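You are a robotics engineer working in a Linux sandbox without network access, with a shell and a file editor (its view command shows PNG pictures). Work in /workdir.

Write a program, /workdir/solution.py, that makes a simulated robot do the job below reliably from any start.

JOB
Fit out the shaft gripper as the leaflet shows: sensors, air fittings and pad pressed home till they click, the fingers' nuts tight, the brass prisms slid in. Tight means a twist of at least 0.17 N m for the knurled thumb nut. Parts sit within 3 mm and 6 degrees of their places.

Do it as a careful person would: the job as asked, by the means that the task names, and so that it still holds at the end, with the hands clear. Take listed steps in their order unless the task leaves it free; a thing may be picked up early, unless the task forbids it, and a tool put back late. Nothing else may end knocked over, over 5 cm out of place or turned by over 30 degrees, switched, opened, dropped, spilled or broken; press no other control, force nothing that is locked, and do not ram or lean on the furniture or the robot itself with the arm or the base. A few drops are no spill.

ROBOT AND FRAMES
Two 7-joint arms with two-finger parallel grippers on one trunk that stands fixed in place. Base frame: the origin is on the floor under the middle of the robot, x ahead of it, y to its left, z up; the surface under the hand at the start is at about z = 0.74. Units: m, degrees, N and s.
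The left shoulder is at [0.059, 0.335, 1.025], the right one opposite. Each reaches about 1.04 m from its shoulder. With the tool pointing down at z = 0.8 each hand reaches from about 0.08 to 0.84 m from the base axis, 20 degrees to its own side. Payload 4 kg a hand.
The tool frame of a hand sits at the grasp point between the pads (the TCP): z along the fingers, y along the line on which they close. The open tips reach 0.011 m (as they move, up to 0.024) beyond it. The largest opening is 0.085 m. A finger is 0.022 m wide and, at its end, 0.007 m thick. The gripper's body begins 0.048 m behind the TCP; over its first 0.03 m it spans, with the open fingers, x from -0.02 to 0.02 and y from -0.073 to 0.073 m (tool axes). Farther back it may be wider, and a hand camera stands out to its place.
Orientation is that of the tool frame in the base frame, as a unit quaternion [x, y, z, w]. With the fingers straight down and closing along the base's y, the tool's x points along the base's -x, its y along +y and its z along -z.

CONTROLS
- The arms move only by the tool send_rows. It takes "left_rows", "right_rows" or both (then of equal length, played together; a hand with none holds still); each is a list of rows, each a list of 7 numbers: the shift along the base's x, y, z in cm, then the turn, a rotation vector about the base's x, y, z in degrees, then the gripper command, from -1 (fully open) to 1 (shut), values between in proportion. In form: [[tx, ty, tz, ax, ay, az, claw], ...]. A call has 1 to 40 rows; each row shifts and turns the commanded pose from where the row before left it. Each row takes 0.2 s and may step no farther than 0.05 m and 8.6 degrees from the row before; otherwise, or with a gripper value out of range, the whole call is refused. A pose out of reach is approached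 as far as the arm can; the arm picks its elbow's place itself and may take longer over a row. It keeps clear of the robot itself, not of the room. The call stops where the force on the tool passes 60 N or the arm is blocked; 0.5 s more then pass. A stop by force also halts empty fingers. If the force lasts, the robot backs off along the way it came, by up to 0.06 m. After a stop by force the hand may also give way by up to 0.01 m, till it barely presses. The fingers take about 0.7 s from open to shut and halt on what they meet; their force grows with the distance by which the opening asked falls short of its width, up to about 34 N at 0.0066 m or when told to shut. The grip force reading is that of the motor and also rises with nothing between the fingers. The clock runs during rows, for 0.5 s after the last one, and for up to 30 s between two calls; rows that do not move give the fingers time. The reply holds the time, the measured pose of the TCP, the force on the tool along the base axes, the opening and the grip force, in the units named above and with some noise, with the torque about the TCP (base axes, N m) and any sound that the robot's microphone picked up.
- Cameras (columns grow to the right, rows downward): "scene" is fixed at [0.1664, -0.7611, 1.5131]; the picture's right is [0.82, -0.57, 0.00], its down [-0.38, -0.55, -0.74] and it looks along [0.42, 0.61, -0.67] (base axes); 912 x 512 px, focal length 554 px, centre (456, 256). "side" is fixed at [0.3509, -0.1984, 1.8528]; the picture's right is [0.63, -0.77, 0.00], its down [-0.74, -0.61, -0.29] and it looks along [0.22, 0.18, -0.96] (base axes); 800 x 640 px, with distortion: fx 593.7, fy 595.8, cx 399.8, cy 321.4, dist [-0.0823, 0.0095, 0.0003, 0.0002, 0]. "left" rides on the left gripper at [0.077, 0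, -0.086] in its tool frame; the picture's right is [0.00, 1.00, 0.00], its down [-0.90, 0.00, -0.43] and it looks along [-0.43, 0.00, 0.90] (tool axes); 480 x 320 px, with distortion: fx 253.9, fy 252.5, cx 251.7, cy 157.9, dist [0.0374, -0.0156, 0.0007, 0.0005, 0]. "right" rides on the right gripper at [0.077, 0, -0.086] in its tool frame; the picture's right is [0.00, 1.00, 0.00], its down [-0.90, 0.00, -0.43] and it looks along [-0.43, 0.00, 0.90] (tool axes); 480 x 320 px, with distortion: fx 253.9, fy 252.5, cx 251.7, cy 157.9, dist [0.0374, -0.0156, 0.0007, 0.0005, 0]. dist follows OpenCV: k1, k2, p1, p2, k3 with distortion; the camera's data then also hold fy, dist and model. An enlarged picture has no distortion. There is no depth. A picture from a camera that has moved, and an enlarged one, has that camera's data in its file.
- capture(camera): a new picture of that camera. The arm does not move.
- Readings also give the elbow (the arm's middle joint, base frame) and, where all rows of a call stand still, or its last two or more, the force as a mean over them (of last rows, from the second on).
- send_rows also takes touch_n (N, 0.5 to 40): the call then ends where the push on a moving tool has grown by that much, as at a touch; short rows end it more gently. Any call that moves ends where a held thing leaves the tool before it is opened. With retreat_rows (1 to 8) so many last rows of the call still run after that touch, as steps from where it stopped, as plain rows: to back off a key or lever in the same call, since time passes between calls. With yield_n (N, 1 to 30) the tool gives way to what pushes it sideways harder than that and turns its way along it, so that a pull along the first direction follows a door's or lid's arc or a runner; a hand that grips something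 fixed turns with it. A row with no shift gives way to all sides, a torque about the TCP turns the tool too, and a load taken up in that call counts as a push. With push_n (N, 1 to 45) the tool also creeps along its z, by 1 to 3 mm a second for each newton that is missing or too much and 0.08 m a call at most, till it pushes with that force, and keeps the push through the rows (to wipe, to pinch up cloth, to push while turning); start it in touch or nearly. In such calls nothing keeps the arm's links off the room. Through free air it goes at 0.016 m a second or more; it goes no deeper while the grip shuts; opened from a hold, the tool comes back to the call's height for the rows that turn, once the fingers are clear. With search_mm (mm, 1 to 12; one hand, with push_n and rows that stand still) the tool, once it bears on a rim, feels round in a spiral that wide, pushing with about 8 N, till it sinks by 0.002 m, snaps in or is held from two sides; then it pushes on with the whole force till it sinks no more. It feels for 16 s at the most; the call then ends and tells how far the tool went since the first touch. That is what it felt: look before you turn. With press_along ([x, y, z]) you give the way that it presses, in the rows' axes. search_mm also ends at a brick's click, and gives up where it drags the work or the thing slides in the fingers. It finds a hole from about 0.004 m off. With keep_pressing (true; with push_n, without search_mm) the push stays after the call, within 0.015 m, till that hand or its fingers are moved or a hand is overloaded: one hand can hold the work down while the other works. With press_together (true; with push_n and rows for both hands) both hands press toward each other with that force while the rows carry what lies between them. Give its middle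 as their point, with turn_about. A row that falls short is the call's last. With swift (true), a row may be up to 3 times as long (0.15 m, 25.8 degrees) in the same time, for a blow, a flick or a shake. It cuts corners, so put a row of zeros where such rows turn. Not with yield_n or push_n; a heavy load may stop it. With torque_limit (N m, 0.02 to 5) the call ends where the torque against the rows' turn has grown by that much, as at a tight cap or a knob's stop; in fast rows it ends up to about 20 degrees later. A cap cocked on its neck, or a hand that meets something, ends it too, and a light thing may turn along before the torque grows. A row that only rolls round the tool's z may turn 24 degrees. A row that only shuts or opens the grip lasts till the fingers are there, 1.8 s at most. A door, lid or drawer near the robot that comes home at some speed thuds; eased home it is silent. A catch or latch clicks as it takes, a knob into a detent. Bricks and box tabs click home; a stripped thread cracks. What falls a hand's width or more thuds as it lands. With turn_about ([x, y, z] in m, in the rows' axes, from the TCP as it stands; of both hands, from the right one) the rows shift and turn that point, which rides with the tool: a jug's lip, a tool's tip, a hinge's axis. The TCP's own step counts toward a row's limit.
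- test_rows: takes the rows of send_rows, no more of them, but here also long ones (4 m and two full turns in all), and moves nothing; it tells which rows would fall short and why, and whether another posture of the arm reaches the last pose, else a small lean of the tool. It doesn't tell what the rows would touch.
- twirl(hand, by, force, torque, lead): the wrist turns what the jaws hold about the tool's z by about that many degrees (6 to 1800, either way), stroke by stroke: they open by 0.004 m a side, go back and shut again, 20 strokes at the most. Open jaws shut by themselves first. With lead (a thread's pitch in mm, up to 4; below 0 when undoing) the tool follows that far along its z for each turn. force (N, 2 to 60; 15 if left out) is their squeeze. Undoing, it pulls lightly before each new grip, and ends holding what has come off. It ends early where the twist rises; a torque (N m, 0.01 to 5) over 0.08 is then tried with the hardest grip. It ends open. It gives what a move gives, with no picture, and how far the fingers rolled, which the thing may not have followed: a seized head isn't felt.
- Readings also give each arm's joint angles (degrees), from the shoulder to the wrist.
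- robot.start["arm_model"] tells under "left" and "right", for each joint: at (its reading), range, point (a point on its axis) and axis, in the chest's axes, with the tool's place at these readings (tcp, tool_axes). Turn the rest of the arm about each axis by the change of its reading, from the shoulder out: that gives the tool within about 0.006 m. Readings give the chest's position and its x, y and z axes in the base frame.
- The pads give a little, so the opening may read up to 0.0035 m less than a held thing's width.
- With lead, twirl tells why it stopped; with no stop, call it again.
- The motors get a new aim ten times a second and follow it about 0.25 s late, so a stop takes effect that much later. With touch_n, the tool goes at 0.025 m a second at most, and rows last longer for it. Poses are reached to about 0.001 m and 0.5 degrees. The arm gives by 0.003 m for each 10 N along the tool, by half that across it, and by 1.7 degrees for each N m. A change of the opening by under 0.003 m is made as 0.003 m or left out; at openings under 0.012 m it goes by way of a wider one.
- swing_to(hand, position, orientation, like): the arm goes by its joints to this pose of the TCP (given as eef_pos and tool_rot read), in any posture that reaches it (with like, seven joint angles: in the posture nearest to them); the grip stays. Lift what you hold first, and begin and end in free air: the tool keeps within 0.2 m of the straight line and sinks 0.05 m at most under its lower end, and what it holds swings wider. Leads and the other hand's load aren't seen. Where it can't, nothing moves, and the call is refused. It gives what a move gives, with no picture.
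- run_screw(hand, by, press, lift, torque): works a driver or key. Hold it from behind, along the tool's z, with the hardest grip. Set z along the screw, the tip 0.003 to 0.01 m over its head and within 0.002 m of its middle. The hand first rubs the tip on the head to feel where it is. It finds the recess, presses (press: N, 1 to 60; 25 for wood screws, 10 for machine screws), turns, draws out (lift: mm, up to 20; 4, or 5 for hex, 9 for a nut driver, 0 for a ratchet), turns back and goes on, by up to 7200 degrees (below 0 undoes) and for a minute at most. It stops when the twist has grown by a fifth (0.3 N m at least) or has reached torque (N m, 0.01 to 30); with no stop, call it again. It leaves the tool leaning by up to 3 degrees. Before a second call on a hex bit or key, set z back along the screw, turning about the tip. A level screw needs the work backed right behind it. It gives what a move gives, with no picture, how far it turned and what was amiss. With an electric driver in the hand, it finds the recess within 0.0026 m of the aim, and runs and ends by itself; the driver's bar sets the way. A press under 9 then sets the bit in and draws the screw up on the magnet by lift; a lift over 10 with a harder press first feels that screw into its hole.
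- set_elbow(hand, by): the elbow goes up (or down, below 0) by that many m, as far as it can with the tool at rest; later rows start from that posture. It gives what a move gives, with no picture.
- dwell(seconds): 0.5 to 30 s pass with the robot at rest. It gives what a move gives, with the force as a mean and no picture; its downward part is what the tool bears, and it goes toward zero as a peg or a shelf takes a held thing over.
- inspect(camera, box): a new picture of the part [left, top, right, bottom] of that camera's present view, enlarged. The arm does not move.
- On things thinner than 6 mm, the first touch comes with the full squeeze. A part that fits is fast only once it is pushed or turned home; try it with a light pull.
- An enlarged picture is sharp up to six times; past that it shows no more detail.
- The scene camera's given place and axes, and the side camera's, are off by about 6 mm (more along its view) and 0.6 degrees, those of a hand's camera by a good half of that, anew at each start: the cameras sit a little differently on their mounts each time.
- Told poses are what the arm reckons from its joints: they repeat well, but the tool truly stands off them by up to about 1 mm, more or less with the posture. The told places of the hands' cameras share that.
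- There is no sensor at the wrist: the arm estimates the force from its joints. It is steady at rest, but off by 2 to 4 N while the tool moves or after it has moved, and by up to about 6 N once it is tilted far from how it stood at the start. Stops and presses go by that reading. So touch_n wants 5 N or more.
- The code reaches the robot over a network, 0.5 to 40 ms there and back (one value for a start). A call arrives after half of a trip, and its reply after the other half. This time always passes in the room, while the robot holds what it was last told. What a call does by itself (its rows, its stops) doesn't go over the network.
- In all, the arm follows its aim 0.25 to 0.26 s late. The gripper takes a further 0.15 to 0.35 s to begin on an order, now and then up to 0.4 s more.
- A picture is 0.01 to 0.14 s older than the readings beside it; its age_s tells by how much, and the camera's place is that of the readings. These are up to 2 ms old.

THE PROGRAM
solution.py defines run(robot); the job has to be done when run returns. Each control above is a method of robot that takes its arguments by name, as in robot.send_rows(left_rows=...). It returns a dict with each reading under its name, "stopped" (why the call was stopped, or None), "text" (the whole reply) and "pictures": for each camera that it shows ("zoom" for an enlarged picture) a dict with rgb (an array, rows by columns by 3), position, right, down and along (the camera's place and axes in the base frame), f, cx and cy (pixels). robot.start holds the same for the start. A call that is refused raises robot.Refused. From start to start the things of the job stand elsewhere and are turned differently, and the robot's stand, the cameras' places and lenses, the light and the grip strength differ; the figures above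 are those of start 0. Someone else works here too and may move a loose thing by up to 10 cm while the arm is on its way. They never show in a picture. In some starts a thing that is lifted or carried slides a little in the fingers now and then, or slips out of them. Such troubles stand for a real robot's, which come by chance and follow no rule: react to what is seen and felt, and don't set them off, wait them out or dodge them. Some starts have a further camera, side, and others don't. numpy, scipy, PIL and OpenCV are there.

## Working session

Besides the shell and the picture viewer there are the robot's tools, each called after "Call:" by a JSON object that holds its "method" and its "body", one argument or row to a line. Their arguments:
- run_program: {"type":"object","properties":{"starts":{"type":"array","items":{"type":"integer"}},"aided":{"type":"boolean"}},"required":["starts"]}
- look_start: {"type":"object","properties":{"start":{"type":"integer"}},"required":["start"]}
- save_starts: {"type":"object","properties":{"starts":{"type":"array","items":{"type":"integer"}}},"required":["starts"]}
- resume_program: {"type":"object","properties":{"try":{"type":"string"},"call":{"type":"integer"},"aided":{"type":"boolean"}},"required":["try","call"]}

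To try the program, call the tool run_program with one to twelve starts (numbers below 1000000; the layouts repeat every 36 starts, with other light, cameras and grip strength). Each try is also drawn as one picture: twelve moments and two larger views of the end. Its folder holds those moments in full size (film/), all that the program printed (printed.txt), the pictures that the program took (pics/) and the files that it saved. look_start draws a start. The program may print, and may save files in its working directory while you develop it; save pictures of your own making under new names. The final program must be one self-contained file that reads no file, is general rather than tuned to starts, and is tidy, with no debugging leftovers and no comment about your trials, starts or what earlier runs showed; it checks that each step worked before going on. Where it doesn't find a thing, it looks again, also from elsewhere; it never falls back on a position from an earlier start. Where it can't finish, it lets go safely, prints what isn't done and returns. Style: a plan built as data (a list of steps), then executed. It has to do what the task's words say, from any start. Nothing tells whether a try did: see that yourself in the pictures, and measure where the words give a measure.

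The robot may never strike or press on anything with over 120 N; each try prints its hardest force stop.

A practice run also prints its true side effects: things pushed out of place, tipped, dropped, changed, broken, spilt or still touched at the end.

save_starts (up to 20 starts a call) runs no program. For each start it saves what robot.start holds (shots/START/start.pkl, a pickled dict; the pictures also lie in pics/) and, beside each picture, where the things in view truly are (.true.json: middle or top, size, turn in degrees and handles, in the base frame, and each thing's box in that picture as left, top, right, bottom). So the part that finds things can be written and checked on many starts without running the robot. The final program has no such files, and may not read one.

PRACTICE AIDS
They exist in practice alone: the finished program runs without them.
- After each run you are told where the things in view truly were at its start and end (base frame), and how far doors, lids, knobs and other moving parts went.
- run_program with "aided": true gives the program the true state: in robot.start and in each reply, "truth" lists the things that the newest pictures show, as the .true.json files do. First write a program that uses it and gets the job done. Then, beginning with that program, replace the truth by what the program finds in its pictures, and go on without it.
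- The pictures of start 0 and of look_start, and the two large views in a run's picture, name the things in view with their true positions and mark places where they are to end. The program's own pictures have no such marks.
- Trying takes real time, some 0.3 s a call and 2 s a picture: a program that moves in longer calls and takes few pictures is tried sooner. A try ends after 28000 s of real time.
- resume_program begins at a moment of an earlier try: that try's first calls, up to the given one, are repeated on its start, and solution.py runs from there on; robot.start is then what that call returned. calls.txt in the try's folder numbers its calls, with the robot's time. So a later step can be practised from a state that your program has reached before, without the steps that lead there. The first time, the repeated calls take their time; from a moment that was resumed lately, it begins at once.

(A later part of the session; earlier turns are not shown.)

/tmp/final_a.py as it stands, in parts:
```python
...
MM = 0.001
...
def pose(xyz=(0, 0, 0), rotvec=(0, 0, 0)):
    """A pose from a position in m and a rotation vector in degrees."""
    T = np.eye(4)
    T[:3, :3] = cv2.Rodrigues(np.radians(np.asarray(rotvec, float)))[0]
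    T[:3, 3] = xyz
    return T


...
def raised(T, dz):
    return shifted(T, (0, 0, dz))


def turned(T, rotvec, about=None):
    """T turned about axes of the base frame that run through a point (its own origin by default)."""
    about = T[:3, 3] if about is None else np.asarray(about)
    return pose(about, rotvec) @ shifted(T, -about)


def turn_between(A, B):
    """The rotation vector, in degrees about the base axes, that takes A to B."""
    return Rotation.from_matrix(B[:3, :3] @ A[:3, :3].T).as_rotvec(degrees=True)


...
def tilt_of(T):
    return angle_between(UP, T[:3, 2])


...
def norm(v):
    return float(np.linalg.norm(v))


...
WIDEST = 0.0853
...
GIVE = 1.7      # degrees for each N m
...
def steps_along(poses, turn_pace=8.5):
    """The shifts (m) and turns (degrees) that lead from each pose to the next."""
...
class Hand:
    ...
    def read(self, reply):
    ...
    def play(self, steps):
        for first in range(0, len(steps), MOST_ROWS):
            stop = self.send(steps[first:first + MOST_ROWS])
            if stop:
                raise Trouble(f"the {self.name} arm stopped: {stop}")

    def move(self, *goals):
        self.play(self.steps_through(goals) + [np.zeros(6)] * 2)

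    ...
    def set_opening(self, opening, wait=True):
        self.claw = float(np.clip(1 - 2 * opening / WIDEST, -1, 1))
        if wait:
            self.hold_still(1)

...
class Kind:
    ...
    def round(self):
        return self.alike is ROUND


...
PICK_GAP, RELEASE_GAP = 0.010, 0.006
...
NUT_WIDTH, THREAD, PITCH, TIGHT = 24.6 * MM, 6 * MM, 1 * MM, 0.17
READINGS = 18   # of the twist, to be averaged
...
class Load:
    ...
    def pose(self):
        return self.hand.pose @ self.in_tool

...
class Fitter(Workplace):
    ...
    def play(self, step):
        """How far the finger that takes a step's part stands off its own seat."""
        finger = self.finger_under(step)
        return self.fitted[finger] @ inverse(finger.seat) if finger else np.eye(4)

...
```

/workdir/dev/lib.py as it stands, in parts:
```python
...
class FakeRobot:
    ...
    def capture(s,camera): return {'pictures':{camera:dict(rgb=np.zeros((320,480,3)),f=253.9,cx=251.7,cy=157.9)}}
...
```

```bash
cd /workdir; cat dev/t_tight.py dev/t_tw.py dev/t_give.py | cut -c1-220 | head -70; cat dev/hook.py | cut -c1-200; cat dev/full.py | cut -c1-200
```

```text
from lib import *
cases=[]
for r in ('034_start92','034_start93','034_start94','034_start95','032_start84'):
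    R=Run(r); st=R.SNAPS[-1]; W=world(st)
    for t in W.loose:
        if t.middle[2]>.78:
            last=max(i for i,s in enumerate(R.SNAPS) if not any(n==t.kind.name and apply(T,t.kind.shape.middle)[2]>.78 for n,T,_ in s['loose']))
            W2=world(R.SNAPS[last]); W2.loose=[t]; cases.append((r,W2,t))
SN={}
dead=[1,2,15,21,25,26,29,32,38,39,40,42,45,48,56,63,64,67,70,71,75,76]
mc=pickle.load(open('/tmp/gap4.pkl','rb'))
for i in dead:
    r,si,loose=mc[i]
    if r not in SN: SN[r]=pickle.load(open(r+'/log.pkl','rb'))[2]
    W=world(dict(SN[r][si],loose=loose)); cases.append((os.path.basename(r),W,W.loose[-1]))
extra={PRISMS:pinches('y',17.6,(-10,0,32),(-10,0,18),(-10,0,4))+pinches('x',24.5,(0,0,4)),NUTS:()}
for r,W,t in cases[int(sys.argv[1])::2]:
    others=[(s,T) for s,T in W.standing(but=t) if s is not HOLDER and (s is BODY or norm(T[:3,3]-t.middle)<.1)]
    room=W.room(but=t); best=(-1,None)
    k=t.kind; import dataclasses; k2=dataclasses.replace(k,pinches=k.pinches+extra[k])
    H=room.heights
    er=[H]+[cv2.erode(H,cv2.getStructuringElement(cv2.MORPH_ELLIPSE,(2*m+1,2*m+1))) for m in (1,2,3)]
    res=[]
    for g in grasps_of(k2,False):
        tools=t.pose@np.array(k.alike)@g.tool
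        able=np.isfinite([h.effort(tools,.02) for h in W.hands]).any(0)
        for T in tools[able]:
            pts=apply(T,hand_outline(g.width+.003))
            if room._depth(er[3],pts,0)>0: continue
            m=-1 if np.isfinite(room.cost(pts)) else next(m for m in range(4) if room._depth(er[m],pts,0)<=0)
            res.append((m,g.grip.across,g.grip.width,g.grip.at,g.grip.aside,round(180-tilt_of(T))))
    print(r,k.name,apply(inverse(W.body),t.middle),round(tilt_of(t.pose)),len(res),min(res) if res else None,flush=True)
import pickle,glob,re,sys,numpy as np
np.set_printoptions(suppress=True,precision=2,linewidth=200)
for d in sorted(glob.glob('/workdir/runs/'+sys.argv[1]+'*')):
    C=pickle.load(open(d+'/log.pkl','rb'))[4]; L=open(d+'/printed.txt').read()
    st=re.findall(r'\[(\d+) .*stroke (\w+) (\d+) (\d+)',L); tw=re.findall(r'\[(\d+) .*twists \[(.*)\]',L)
    for (a,h,n,lean),(b,t) in zip(st,tw):
        t=np.array(t.split(),float); cs=C[int(a):int(b)]
        g=[r[h+'_gripper_force'] for n_,k,r in cs if n_=='send_rows' and k[h+'_rows'][-1][6]>.99]
        o=[r[h+'_opening'] for n_,k,r in cs if n_=='send_rows' and k[h+'_rows'][-1][6]>.99]
        F=np.array([r[h+'_wrist_force'] for n_,k,r in cs[-16:-10]]).mean(0)-np.array([r[h+'_wrist_force'] for n_,k,r in cs[-8:-2]]).mean(0)
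        print(d[-2:],a,h[0],n,lean,'grip %.0f'%np.mean(g),'op %.1f'%(1000*np.mean(o)),'tw %.2f'%t.mean(),len(t),F)
import pickle,glob,re,sys,numpy as np
from scipy.spatial.transform import Rotation as Ro
np.set_printoptions(suppress=True,precision=2,linewidth=200)
for d in sorted(glob.glob('/workdir/runs/'+sys.argv[1]+'*')):
    C=pickle.load(open(d+'/log.pkl','rb'))[4]; L=open(d+'/printed.txt').read()
    st=re.findall(r'\[(\d+) .*stroke (\w+) (\d+) (\d+)',L); tw=re.findall(r'\[(\d+) .*twists \[(.*?)\]',L); line=[]
    for (a,h,n,lean),(b,t) in zip(st,tw):
        t=np.array(t.split(),float); cs=C[int(a):int(b)]
        cmd=Ro.from_quat(cs[0][2][h+'_tool_rot']); G={'slow':[],'open':[],'free':[]}
        for n_,k,r in cs[1:]:
            rows=np.array(k[h+'_rows'])
            for w in rows: cmd=Ro.from_rotvec(w[3:6],degrees=True)*cmd
            e=(Ro.from_quat(r[h+'_tool_rot'])*cmd.inv()).as_rotvec(degrees=True)[2]
            if rows[-1,5]<-.3: G['open' if rows[0,6]<.9 else 'slow' if rows[-1,5]>-2 else 'free'].append(e)
            if rows[0,6]>.9: g=r[h+'_gripper_force']
        line.append('%s tq %.2f give %.2f (free %.2f, sd %.2f)'%(h[0],t.mean(),(np.mean(G['slow'])-np.mean(G['open']))/1.7,(np.mean(G['free'][:60])-np.mean(G['open']))/1.7,np.std(G['slow'])/1.7))
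    print(d[-2:],'%.0f'%g,' | '.join(line))

# ---- dev hooks
import pickle, time, traceback, sys
np.set_printoptions(suppress=True,linewidth=200,precision=3)
LOG=[]; KEPT=[]; SNAPS=[]; CALLS=[]; NOW=[0.]
def note(*a): print(f'[{len(CALLS)} {NOW[0]:.0f}s p{len(LOG)}]',*a,flush=True)
def keep(*a): KEPT.append(a)
class Spy:
    def __init__(s,r): s._r=r
    def __getattr__(s,n):
        f=getattr(s._r,n)
        if n in('start','Refused'): return f
        def g(**k):
            r=f(**k); NOW[0]=r.get('time_s',NOW[0]); CALLS.append((n,k,{a:b for a,b in r.items() if a not in('pictures','text')}))
            if r.get('heard'): note('HEARD',r['heard'])
            if r.get('stopped') and 'as much as was asked' not in r['stopped']: note('STOPPED',r['stopped'][:150])
            return r
        return g
_look=Hand.look
def look(self,*a,**k):
    v=_look(self,*a,**k); v.n=len(LOG)
    LOG.append((self.name,dict(f=v.f,cx=v.centre[0]+.5,cy=v.centre[1]+.5),v.tool,v.opening,self.camera_in_tool)); return v
Hand.look=look
def state(W):
    return dict(call=len(CALLS),pic=len(LOG),body=W.body,body_for={h.name:b for h,b in W.body_for.items()},holder=W.holder,loose=[(t.kind.name,t.pose,t.score) for t in W.loose],
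        fitted={PLAN.index(s):T for s,T in W.fitted.items()},hand=W.hand and W.hand.name,claw={h.name:h.claw for h in W.hands},bare=W.bare,foreign=W.foreign,mount={h.name:h.mount_error for h in W.hand
def dump(W):
    SNAPS.append(state(W)); pickle.dump((LOG,SNAPS[-1],SNAPS,KEPT,CALLS),open('log.pkl','wb'))
def restore(W,path,i=None):
    d=pickle.load(open(path,'rb')); st=d[1] if i is None else d[2][i]
    K={k.name:k for k in KINDS}
    W.body=st['body']; W.holder=st['holder']; W.bare,W.foreign=st['bare'],st['foreign']
    W.loose=[Thing(K[n],T,s) for n,T,s in st['loose']]; W.fitted={PLAN[i]:T for i,T in st['fitted'].items()}; W.hand=next(h for h in W.hands if h.name==st['hand'])
    base=(W.bare,W.foreign); W.map_bench=lambda:None
    for h in W.hands: h.claw=st['claw'][h.name]
    for h in W.hands: h.mount_error=st['mount'][h.name]; W.body_for[h]=st['body_for'][h.name]
def delta(A,B): 
    D=inverse(A)@B; return np.round(np.r_[D[:3,3]*1000,Rotation.from_matrix(D[:3,:3]).as_rotvec(degrees=True)],1)+0
def wdelta(A,B): return np.round(np.r_[(B[:3,3]-A[:3,3])*1000,turn_between(A,B)],1)+0
def run(robot):
    W=Fitter(Spy(robot)); to_do=list(PLAN)
    try:
        if W.persist(W.survey):
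            dump(W); note('FOUND',[sum(t.kind is k for t in W.loose) for k in KINDS])
            while to_do and W.persist(W.advance,to_do[0]): to_do.pop(0); dump(W)
            W.persist(W.review)
        W.persist(W.stand_clear)
    except Exception: traceback.print_exc(file=sys.stdout)
    note('FAILED' if to_do or len(W.fitted)<19 else 'ALLDONE',len(to_do))
    dump(W); print(' '*3000)
```

```bash
cd /workdir; cat > dev/twexp.py <<'EOF'

def run(robot):
    hands=[Hand(robot,n) for n in ('left','right')]
    hand=min(hands,key=lambda h:h.pose[2,3]); hand.claw=1-2*(NUT_WIDTH+RELEASE_GAP)/WIDEST
    def nut():
        t=robot.capture(camera=hand.name)['truth']
        t=t if isinstance(t,list) else t.get('things',t)
        c=[x for x in t if 'nut' in str(x)]
        return c
    print(hand.name,hand.pose[:3,3],180-tilt_of(hand.pose),hand.joints,hand.opening)
    print(nut())
    print(robot.start['text'][:1500])
EOF
python build.py twexp
```

```text
2216 lines
```

Call:
{"method": "resume_program", "body": {
  "try": "035_start1000",
  "call": 534,
  "aided": true
}}

```text
start 1000: the program ran to its end; ended at 795 s after 3 calls; force stops 0; side effects: none; picture: runs/036_start1000/film.png
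truly, at the start (base frame, m): gripper finger middle [0.403, -0.028, 0.776], turned -92.0 degrees; prism insert middle [0.76, -0.337, 0.758], turned 93.0 degrees; gripper finger middle [0.619, 0.313, 0.776], turned -51.0 degrees; prism insert middle [0.667, -0.425, 0.758], turned 94.0 degrees; gripper finger middle [0.791, 0.378, 0.776], turned 102.0 degrees; prism insert middle [0.556, -0.234, 0.758], turned 27.0 degrees; gripper finger middle [0.535, 0.232, 0.776], turned -170.0 degrees; prism insert middle [0.398, -0.208, 0.758], turned -124.0 degrees; knurled thumb nut middle [0.49, 0.418, 0.752], turned 94.0 degrees; knurled thumb nut middle [0.759, 0.06, 0.752], turned 103.0 degrees; knurled thumb nut middle [0.335, 0.053, 0.752], turned -51.0 degrees; knurled thumb nut middle [0.604, 0.159, 0.752], turned -58.0 degrees; proximity sensor middle [0.691, -0.228, 0.775], turned -105.0 degrees; throttle valve middle [0.472, -0.166, 0.758], turned -80.0 degrees; air silencer middle [0.459, -0.045, 0.76], turned -161.0 degrees; proximity sensor middle [0.676, -0.282, 0.775], turned -105.0 degrees
truly, at the end (base frame, m): gripper finger middle [0.595, 0.041, 0.836], turned -90.0 degrees; prism insert middle [0.76, -0.337, 0.758], turned 93.0 degrees; gripper finger middle [0.667, 0.041, 0.836], turned -90.0 degrees; prism insert middle [0.667, -0.425, 0.758], turned 94.0 degrees; gripper finger middle [0.595, -0.101, 0.836], turned 90.0 degrees; prism insert middle [0.556, -0.234, 0.758], turned 27.0 degrees; gripper finger middle [0.667, -0.101, 0.836], turned 90.0 degrees; prism insert middle [0.398, -0.208, 0.758], turned -124.0 degrees; knurled thumb nut middle [0.49, 0.418, 0.752], turned 94.0 degrees; knurled thumb nut middle [0.759, 0.06, 0.752], turned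 103.0 degrees; knurled thumb nut middle [0.335, 0.053, 0.752], turned -51.0 degrees; knurled thumb nut middle [0.667, 0.063, 0.824], turned -168.0 degrees; proximity sensor middle [0.631, -0.092, 0.823], turned -90.0 degrees; throttle valve middle [0.549, -0.055, 0.788], turned -81.0 degrees; air silencer middle [0.549, 0.045, 0.791], turned 168.0 degrees; proximity sensor middle [0.631, 0.032, 0.823], turned -75.0 degrees
left [0.667 0.063 0.845] 0.11460871341407142 [21.8 59.1 -5.1 47.   4.5 73.9 19.2] 0.0304
[{'name': 'knurled thumb nut', 'centre': [0.49, 0.418, 0.752], 'size': [0.025, 0.025, 0.024], 'yaw': 94.0, 'tilt': 0, 'foot_top_z': [0.74, 0.764]}, {'name': 'knurled thumb nut', 'centre': [0.759, 0.06, 0.752], 'size': [0.025, 0.025, 0.024], 'yaw': 103.0, 'tilt': 0, 'foot_top_z': [0.74, 0.764]}, {'name': 'knurled thumb nut', 'centre': [0.335, 0.053, 0.752], 'size': [0.025, 0.025, 0.024], 'yaw': -51.0, 'tilt': 0, 'foot_top_z': [0.74, 0.764]}, {'name': 'knurled thumb nut', 'centre': [0.667, 0.063, 0.824], 'size': [0.025, 0.025, 0.024], 'yaw': -168.0, 'tilt': 0, 'foot_top_z': [0.812, 0.836]}]
time_s: 794.7
left_eef_pos: [0.6668, 0.0634, 0.8451]
left_tool_rot: [0.924, -0.382, 0.001, 0.0]
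left_wrist_force: [0.5, 0.8, 0.7]
left_mean force: [0.56, 0.76, 0.72]
left_ft_torque: [-0.14, 0.34, 0.01]
left_opening: 0.0304
left_gripper_force: 0.0
left_joint angles: [21.8, 59.1, -5.1, 47.0, 4.5, 73.9, 19.2]
left_elbow: [0.3971, 0.2009, 1.241]
right_eef_pos: [0.4401, -0.5201, 1.0702]
right_tool_rot: [0.864, 0.504, 0.0, -0.001]
right_wrist_force: [0.1, -0.6, 0.1]
right_mean force: [0.11, -0.7, 0.16]
right_ft_torque: [0.23, -0.08, 0.09]
right_opening: 0.0255
right_gripper_force: 0.1
right_joint angles: [-21.8, 15.7, 6.9, 83.5, -2.0, 81.0, 89.1]
right_elbow: [0.165, -0.378, 1.4301]
left joints allow a turn about the tool's z of: [170.0, -210.0]
chest position: [-0.0, 0.0, 1.0247]
chest axes: [[1.0, 0.0, 0.0], [0.0, 1.0, 0.0], [0.0, 0.0, 1.0]]
```

```bash
cd /workdir; cat > dev/twexp.py <<'EOF'

def run(robot):
    np.set_printoptions(suppress=True,precision=3,linewidth=200)
    hands=[Hand(robot,n) for n in ('left','right')]
    hand=min(hands,key=lambda h:h.pose[2,3]); hand.claw=1-2*(NUT_WIDTH+RELEASE_GAP)/WIDEST
    T0=hand.pose.copy()
    stroke=[turned(T0,(0,0,-15*i)) for i in range(9)]
    def nut():
        t=robot.capture(camera=hand.name)['truth']
        c=min((x for x in t if 'nut' in x['name']),key=lambda x:norm(np.array(x['centre'])-T0[:3,3]))
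        return c['yaw'],c['centre']
    def go(label,opening=0,pace=1.3,S=stroke,each=True):
        hand.set_opening(opening); tq,gv,F=[],[],[]
        if S is not stroke: hand.play(steps_along([stroke[0],S[0]]))
        if each:
            for a,b in zip(S,S[1:]):
                hand.play(steps_along([a,b],turn_pace=pace)); tq.append(hand.torque[2]); gv.append(turn_between(b,hand.pose)[2]/GIVE); F.append(hand.force)
        else:
            hand.play(steps_along(S,turn_pace=pace)); tq.append(hand.torque[2]); gv.append(turn_between(S[-1],hand.pose)[2]/GIVE); F.append(hand.force)
        r=robot.dwell(seconds=0.5); g=r[hand.name+'_gripper_force']; o=hand.opening
        if S is not stroke: hand.play(steps_along([S[-1],stroke[-1]]))
        hand.set_opening(NUT_WIDTH+RELEASE_GAP); hand.play(steps_along(stroke[::-1]))
        print(label,'tq %.3f sd %.3f give %.3f sd %.3f grip %.1f op %.1f F %.1f %.1f'%(np.mean(tq),np.std(tq),np.mean(gv),np.std(gv),g,o*1000,np.linalg.norm(np.array(F)[:,:2],axis=1).mean(),np.mean(F,0)[2]),nut(),flush=True)
    def undo():
        hand.play(steps_along(stroke[:5])); hand.set_opening(0); hand.play(steps_along(stroke[4::-1])); hand.set_opening(NUT_WIDTH+RELEASE_GAP); print('undo',nut())
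    print(nut())
    go('open',NUT_WIDTH+RELEASE_GAP); go('open',NUT_WIDTH+RELEASE_GAP)
    go('shut'); go('shut')
    undo()
    for d in (1.5,3,4.5,6,24.6):
        go('short %.1f'%d,NUT_WIDTH-d*MM)
    go('open 8',NUT_WIDTH+RELEASE_GAP,8.5); go('pace 8',0,8.5); go('pace 8 whole',0,8.5,each=False)
    go('open 15',NUT_WIDTH+RELEASE_GAP,16); go('pace 15',0,16); go('pace 15 whole',0,16,each=False)
    for y in (1,-1,2):
        go('side %d'%y,S=[T@pose((0,y*MM,0)) for T in stroke])
    for z in (-3,3):
        hand.play(steps_along([T0,raised(T0,z*MM)]))
        hand.set_opening(0); tq=[]
        for a,b in zip(stroke,stroke[1:]): hand.play(steps_along([a,b],turn_pace=1.3)); tq.append((hand.torque[2],turn_between(b,hand.pose)[2]/GIVE))
        hand.set_opening(NUT_WIDTH+RELEASE_GAP); hand.play(steps_along(stroke[::-1])); hand.play(steps_along([raised(T0,z*MM),T0]))
        print('height',z,np.mean(tq,0),nut())
    for t in (0.17,0.2,0.25,0.6):
        r=robot.twirl(hand=hand.name,by=90,force=60,torque=t,lead=1); hand.read(r)
        print('twirl',t,{k:v for k,v in r.items() if not k.startswith(('left_','right_','chest','pict','text','truth'))},nut())
        hand.move(T0)
EOF
python build.py twexp
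```

```text
2249 lines
```

Call:
{"method": "resume_program", "body": {
  "try": "035_start1000",
  "call": 534,
  "aided": true
}}

```text
start 1000: the program ran to its end; ended at 1383 s after 274 calls; force stops 0; side effects: none; picture: runs/037_start1000/film.png
truly, at the start (base frame, m): gripper finger middle [0.403, -0.028, 0.776], turned -92.0 degrees; prism insert middle [0.76, -0.337, 0.758], turned 93.0 degrees; gripper finger middle [0.619, 0.313, 0.776], turned -51.0 degrees; prism insert middle [0.667, -0.425, 0.758], turned 94.0 degrees; gripper finger middle [0.791, 0.378, 0.776], turned 102.0 degrees; prism insert middle [0.556, -0.234, 0.758], turned 27.0 degrees; gripper finger middle [0.535, 0.232, 0.776], turned -170.0 degrees; prism insert middle [0.398, -0.208, 0.758], turned -124.0 degrees; knurled thumb nut middle [0.49, 0.418, 0.752], turned 94.0 degrees; knurled thumb nut middle [0.759, 0.06, 0.752], turned 103.0 degrees; knurled thumb nut middle [0.335, 0.053, 0.752], turned -51.0 degrees; knurled thumb nut middle [0.604, 0.159, 0.752], turned -58.0 degrees; proximity sensor middle [0.691, -0.228, 0.775], turned -105.0 degrees; throttle valve middle [0.472, -0.166, 0.758], turned -80.0 degrees; air silencer middle [0.459, -0.045, 0.76], turned -161.0 degrees; proximity sensor middle [0.676, -0.282, 0.775], turned -105.0 degrees
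truly, at the end (base frame, m): gripper finger middle [0.595, 0.041, 0.836], turned -90.0 degrees; prism insert middle [0.76, -0.337, 0.758], turned 93.0 degrees; gripper finger middle [0.667, 0.041, 0.836], turned -90.0 degrees; prism insert middle [0.667, -0.425, 0.758], turned 94.0 degrees; gripper finger middle [0.595, -0.101, 0.836], turned 90.0 degrees; prism insert middle [0.556, -0.234, 0.758], turned 27.0 degrees; gripper finger middle [0.667, -0.101, 0.836], turned 90.0 degrees; prism insert middle [0.398, -0.208, 0.758], turned -124.0 degrees; knurled thumb nut middle [0.49, 0.418, 0.752], turned 94.0 degrees; knurled thumb nut middle [0.759, 0.06, 0.752], turned 103.0 degrees; knurled thumb nut middle [0.335, 0.053, 0.752], turned -51.0 degrees; knurled thumb nut middle [0.667, 0.063, 0.824], turned 178.0 degrees; proximity sensor middle [0.631, -0.092, 0.823], turned -90.0 degrees; throttle valve middle [0.549, -0.055, 0.788], turned -81.0 degrees; air silencer middle [0.549, 0.045, 0.791], turned 168.0 degrees; proximity sensor middle [0.631, 0.032, 0.823], turned -75.0 degrees
, [0.667, 0.063, 0.824])
open tq -0.099 sd 0.089 give 0.060 sd 0.093 grip 0.1 op 30.0 F 2.1 1.0 (-168.0, [0.667, 0.063, 0.824])
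shut tq 0.121 sd 0.121 give 0.229 sd 0.088 grip 35.1 op 24.7 F 0.9 -2.0 (-171.0, [0.667, 0.063, 0.824])
shut tq 0.119 sd 0.092 give 0.296 sd 0.079 grip 35.1 op 24.3 F 1.0 -0.4 (-173.0, [0.667, 0.063, 0.824])
undo (-172.0, [0.667, 0.063, 0.824])
short 1.5 tq -0.079 sd 0.093 give 0.042 sd 0.087 grip 3.7 op 24.7 F 1.7 1.4 (-172.0, [0.667, 0.063, 0.824])
short 3.0 tq 0.025 sd 0.081 give 0.122 sd 0.065 grip 9.4 op 24.7 F 0.9 -1.3 (-172.0, [0.667, 0.063, 0.824])
short 4.5 tq 0.056 sd 0.141 give 0.177 sd 0.068 grip 16.7 op 24.7 F 1.6 1.6 (-172.0, [0.667, 0.063, 0.824])
short 6.0 tq 0.066 sd 0.064 give 0.168 sd 0.075 grip 20.4 op 24.7 F 1.5 1.7 (-173.0, [0.667, 0.063, 0.824])
short 24.6 tq 0.111 sd 0.086 give 0.254 sd 0.068 grip 34.4 op 24.3 F 1.2 1.9 (-175.0, [0.667, 0.063, 0.824])
open 8 tq 0.006 sd 0.088 give -0.065 sd 0.035 grip 0.2 op 30.4 F 1.5 1.0 (-174.0, [0.667, 0.063, 0.824])
pace 8 tq 0.193 sd 0.071 give 0.194 sd 0.080 grip 35.2 op 24.3 F 1.8 -1.7 (-175.0, [0.667, 0.063, 0.824])
pace 8 whole tq 0.110 sd 0.000 give 0.124 sd 0.000 grip 35.1 op 24.3 F 2.6 -1.5 (-175.0, [0.667, 0.063, 0.824])
open 15 tq -0.051 sd 0.119 give -0.053 sd 0.066 grip 0.0 op 30.0 F 2.1 2.0 (-175.0, [0.667, 0.063, 0.824])
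pace 15 tq 0.181 sd 0.106 give 0.129 sd 0.122 grip 34.9 op 24.3 F 2.5 -0.8 (-176.0, [0.667, 0.063, 0.824])
pace 15 whole tq -0.110 sd 0.000 give 0.124 sd 0.000 grip 34.4 op 24.3 F 1.5 -0.3 (-176.0, [0.667, 0.063, 0.824])
side 1 tq 0.210 sd 0.102 give 0.237 sd 0.135 grip 35.5 op 24.3 F 4.1 1.7 (-177.0, [0.667, 0.063, 0.824])
side -1 tq 0.193 sd 0.147 give 0.218 sd 0.122 grip 35.0 op 24.3 F 4.6 1.5 (-178.0, [0.667, 0.063, 0.824])
side 2 tq 0.250 sd 0.081 give 0.312 sd 0.116 grip 35.0 op 24.7 F 5.0 1.8 (-179.0, [0.667, 0.063, 0.824])
height -3 [0.193 0.287] (179.0, [0.667, 0.063, 0.824])
height 3 [0.164 0.259] (179.0, [0.667, 0.063, 0.824])
twirl 0.17 {'stopped': None, 'time_s': 1340.2, 'fingers rolled': 90.0, 'strokes': 3} (179.0, [0.667, 0.063, 0.824])
twirl 0.2 {'stopped': 'the twist at the wrist rose to the torque asked for', 'time_s': 1356.4, 'fingers rolled': 0.0, 'strokes': 2} (179.0, [0.667, 0.063, 0.824])
twirl 0.25 {'stopped': None, 'time_s': 1366.5, 'fingers rolled': 90.0, 'strokes': 2} (178.0, [0.667, 0.063, 0.824])
twirl 0.6 {'stopped': None, 'time_s': 1379.5, 'fingers rolled': 90.0, 'strokes': 2} (178.0, [0.667, 0.063, 0.824])
```

```bash
cd /workdir; cat > dev/twexp.py <<'EOF'

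def run(robot):
    np.set_printoptions(suppress=True,precision=2,linewidth=200)
    hands=[Hand(robot,n) for n in ('left','right')]
    hand=min(hands,key=lambda h:h.pose[2,3]); hand.claw=1-2*(NUT_WIDTH+RELEASE_GAP)/WIDEST
    T0=hand.pose.copy()
    stroke=[turned(T0,(0,0,-15*i)) for i in range(7)]
    def nut():
        t=robot.capture(camera=hand.name)['truth']
        c=min((x for x in t if 'nut' in x['name']),key=lambda x:norm(np.array(x['centre'])-T0[:3,3]))
        return int(c['yaw']),c['centre'][2]
    def go(label,opening=0,pace=1.3,S=stroke):
        hand.set_opening(opening); tq=[]
        for a,b in zip(S,S[1:]):
            hand.play(steps_along([a,b],turn_pace=pace)); tq.append((hand.torque[2]+turn_between(b,hand.pose)[2]/GIVE)/2)
        hand.set_opening(NUT_WIDTH+RELEASE_GAP); hand.play(steps_along(stroke[::-1]))
        print(label,'%.3f'%np.mean(tq),*nut(),end=' | ',flush=True)
    print(nut(),hand.opening)
    for i in range(4): go('open',NUT_WIDTH+RELEASE_GAP)
    for d,n in ((2,7),(3,3),(4.5,3),(6,3),(24.6,16)):
        print()
        for i in range(n): go('%.1f'%d,NUT_WIDTH-d*MM)
    print()
    for i in range(4): go('open',NUT_WIDTH+RELEASE_GAP)
EOF
python build.py twexp; grep -h -A1 "twists" runs/03[0-4]_*/printed.txt | head -6
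```

```text
2228 lines
[572 890s p167] twists [0.173 0.227 0.192]
[575 893s p168] check 167 0.71 [ 0.2  0.   0.   0.  -0.2  0. ]
--
[751 1264s p178] twists [0.225 0.192 0.198]
[754 1268s p179] check 178 0.69 [-0.5 -0.2 -0.2  0.   0.3  0. ]
--
```

Call:
{"method": "resume_program", "body": {
  "try": "035_start1000",
  "call": 466,
  "aided": true
}}

```text
start 1000: the program ran to its end; ended at 1534 s after 403 calls; force stops 0; side effects: none; picture: runs/038_start1000/film.png
truly, at the start (base frame, m): gripper finger middle [0.403, -0.028, 0.776], turned -92.0 degrees; prism insert middle [0.76, -0.337, 0.758], turned 93.0 degrees; gripper finger middle [0.619, 0.313, 0.776], turned -51.0 degrees; prism insert middle [0.667, -0.425, 0.758], turned 94.0 degrees; gripper finger middle [0.791, 0.378, 0.776], turned 102.0 degrees; prism insert middle [0.556, -0.234, 0.758], turned 27.0 degrees; gripper finger middle [0.535, 0.232, 0.776], turned -170.0 degrees; prism insert middle [0.398, -0.208, 0.758], turned -124.0 degrees; knurled thumb nut middle [0.49, 0.418, 0.752], turned 94.0 degrees; knurled thumb nut middle [0.759, 0.06, 0.752], turned 103.0 degrees; knurled thumb nut middle [0.335, 0.053, 0.752], turned -51.0 degrees; knurled thumb nut middle [0.604, 0.159, 0.752], turned -58.0 degrees; proximity sensor middle [0.691, -0.228, 0.775], turned -105.0 degrees; throttle valve middle [0.472, -0.166, 0.758], turned -80.0 degrees; air silencer middle [0.459, -0.045, 0.76], turned -161.0 degrees; proximity sensor middle [0.676, -0.282, 0.775], turned -105.0 degrees
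truly, at the end (base frame, m): gripper finger middle [0.595, 0.041, 0.836], turned -90.0 degrees; prism insert middle [0.76, -0.337, 0.758], turned 93.0 degrees; gripper finger middle [0.667, 0.041, 0.836], turned -90.0 degrees; prism insert middle [0.667, -0.425, 0.758], turned 94.0 degrees; gripper finger middle [0.595, -0.101, 0.836], turned 90.0 degrees; prism insert middle [0.556, -0.234, 0.758], turned 27.0 degrees; gripper finger middle [0.667, -0.101, 0.836], turned 89.0 degrees; prism insert middle [0.398, -0.208, 0.758], turned -124.0 degrees; knurled thumb nut middle [0.49, 0.418, 0.752], turned 94.0 degrees; knurled thumb nut middle [0.759, 0.06, 0.752], turned 103.0 degrees; knurled thumb nut middle [0.335, 0.053, 0.752], turned -51.0 degrees; knurled thumb nut middle [0.667, 0.063, 0.824], turned 178.0 degrees; proximity sensor middle [0.631, -0.092, 0.823], turned -90.0 degrees; throttle valve middle [0.549, -0.055, 0.788], turned -81.0 degrees; air silencer middle [0.549, 0.045, 0.791], turned 168.0 degrees; proximity sensor middle [0.631, 0.032, 0.823], turned -75.0 degrees
(135, 0.825) 0.0304
open -0.127 135 0.825 | open -0.110 135 0.825 | open -0.101 135 0.825 | open -0.106 135 0.825 | 
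2.0 -0.109 46 0.824 | 2.0 -0.081 -44 0.824 | 2.0 -0.092 -128 0.824 | 2.0 -0.036 -138 0.824 | 2.0 -0.013 -140 0.824 | 2.0 -0.054 -141 0.824 | 2.0 -0.080 -142 0.824 | 
3.0 -0.033 -144 0.824 | 3.0 -0.035 -146 0.824 | 3.0 -0.027 -148 0.824 | 
4.5 -0.008 -151 0.824 | 4.5 0.044 -153 0.824 | 4.5 0.049 -155 0.824 | 
6.0 0.066 -157 0.824 | 6.0 -0.027 -159 0.824 | 6.0 0.035 -160 0.824 | 
24.6 0.150 -163 0.824 | 24.6 0.096 -166 0.824 | 24.6 0.152 -168 0.824 | 24.6 0.122 -170 0.824 | 24.6 0.207 -171 0.824 | 24.6 0.103 -173 0.824 | 24.6 0.136 -174 0.824 | 24.6 0.137 -175 0.824 | 24.6 0.080 -176 0.824 | 24.6 0.115 -177 0.824 | 24.6 0.150 -178 0.824 | 24.6 0.104 -179 0.824 | 24.6 0.171 -180 0.824 | 24.6 0.120 179 0.824 | 24.6 0.161 179 0.824 | 24.6 0.141 178 0.824 | 
open -0.071 178 0.824 | open -0.068 178 0.824 | open -0.082 178 0.824 | open -0.110 178 0.824 |
```

```bash
cd /workdir; python - <<'EOF'
import re,glob,numpy as np
A=[np.array(t.split(),float) for f in glob.glob('runs/0[23][0-9]_*/printed.txt') if f>'runs/026' for t in re.findall(r'twists \[(.*?)\]',open(f).read())]
B=np.array([a[:3] for a in A if len(a)>=3]); print(len(A),len(B),B.mean(0).round(3),B.std(0).round(3),B.min(0), np.bincount([len(a) for a in A]))
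EOF
grep -n -B1 -A16 "def turn_nut" src/j_job.py; grep -n "READINGS" src/*.py; sed -n 1,22p src/a_geom.py
```

```text
72 72 [0.235 0.238 0.223] [0.045 0.046 0.048] [0.144 0.142 0.117] [ 0  0  0 63  5  3  1]
403-
404:    def turn_nut(self, hand, stroke, height):
405-        """Turns a nut briskly down from a height, then slowly on until it resists; tells the twist that it took."""
406-        lead, twists = PITCH * norm(turn_between(stroke[0], stroke[-1])) / 360, []
407-        while len(twists) < READINGS or (len(twists) < 3 * READINGS and np.mean(twists[-READINGS:]) < TIGHT):
408-            hand.set_opening(0)
409-            if abs(hand.opening - NUT_WIDTH) > 0.003:
410-                return 0.0
411-            if height > -0.1 * MM:
412-                self.brisk_stroke(hand, stroke, lead)
413-                height -= lead
414-            else:
415-                twists += list(self.slow_stroke(hand, stroke) - self.slow_stroke(hand, stroke))
416-        note("twists", np.mean(np.reshape(twists, (-1, len(stroke) - 1)), axis=1))
417-        return np.mean(twists[-READINGS:])
418-
419-    @staticmethod
420-    def brisk_stroke(hand, stroke, lead):
src/j_job.py:11:READINGS = 18   # of the twist, to be averaged
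src/j_job.py:407:        while len(twists) < READINGS or (len(twists) < 3 * READINGS and np.mean(twists[-READINGS:]) < TIGHT):
src/j_job.py:417:        return np.mean(twists[-READINGS:])
"""Fits out the shaft gripper as its leaflet shows.

PLAN lists the steps in the leaflet's order. The hands' cameras find the body and the parts by their shapes; each step
is then carried out and checked by sight, sound and force before the next one begins.
"""

import itertools
from contextlib import suppress
from dataclasses import dataclass
from functools import cache, cached_property

import cv2
import numpy as np
from scipy.spatial import ConvexHull
from scipy.spatial.transform import Rotation

MM = 0.001
TABLE_Z = 0.74
UP = np.array([0.0, 0.0, 1.0])


# ---------------------------------------------------------------- poses (4 x 4 matrices)
```

```bash
cd /workdir; python - <<'EOF'
p='src/j_job.py'; s=open(p).read()
s=s.replace('''READINGS = 18   # of the twist, to be averaged
''','''READINGS = 18   # of the twist, at the least


def surely_tight(twists):
    """Whether the mean of the readings clears the limit by twice its own scatter."""
    return len(twists) >= READINGS and np.mean(twists) - 2 * np.std(twists) / np.sqrt(len(twists)) > TIGHT
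''')
s=s.replace("while len(twists) < READINGS or (len(twists) < 3 * READINGS and np.mean(twists[-READINGS:]) < TIGHT):","while len(twists) < 3 * READINGS and not surely_tight(twists):")
s=s.replace("return np.mean(twists[-READINGS:])","return np.mean(twists)")
open(p,'w').write(s)
EOF
python build.py; diff solution.py /tmp/final_a.py; cp solution.py /tmp/final_b.py; md5sum solution.py
```

```text
2139 lines
1714,1719c1714
< READINGS = 18   # of the twist, at the least
< 
< 
< def surely_tight(twists):
<     """Whether the mean of the readings clears the limit by twice its own scatter."""
<     return len(twists) >= READINGS and np.mean(twists) - 2 * np.std(twists) / np.sqrt(len(twists)) > TIGHT
---
> READINGS = 18   # of the twist, to be averaged
2095c2090
<         while len(twists) < 3 * READINGS and not surely_tight(twists):
---
>         while len(twists) < READINGS or (len(twists) < 3 * READINGS and np.mean(twists[-READINGS:]) < TIGHT):
2104c2099
<         return np.mean(twists)
---
>         return np.mean(twists[-READINGS:])
d9d6a681eec73bd22b4268aff825e8f5  solution.py
```

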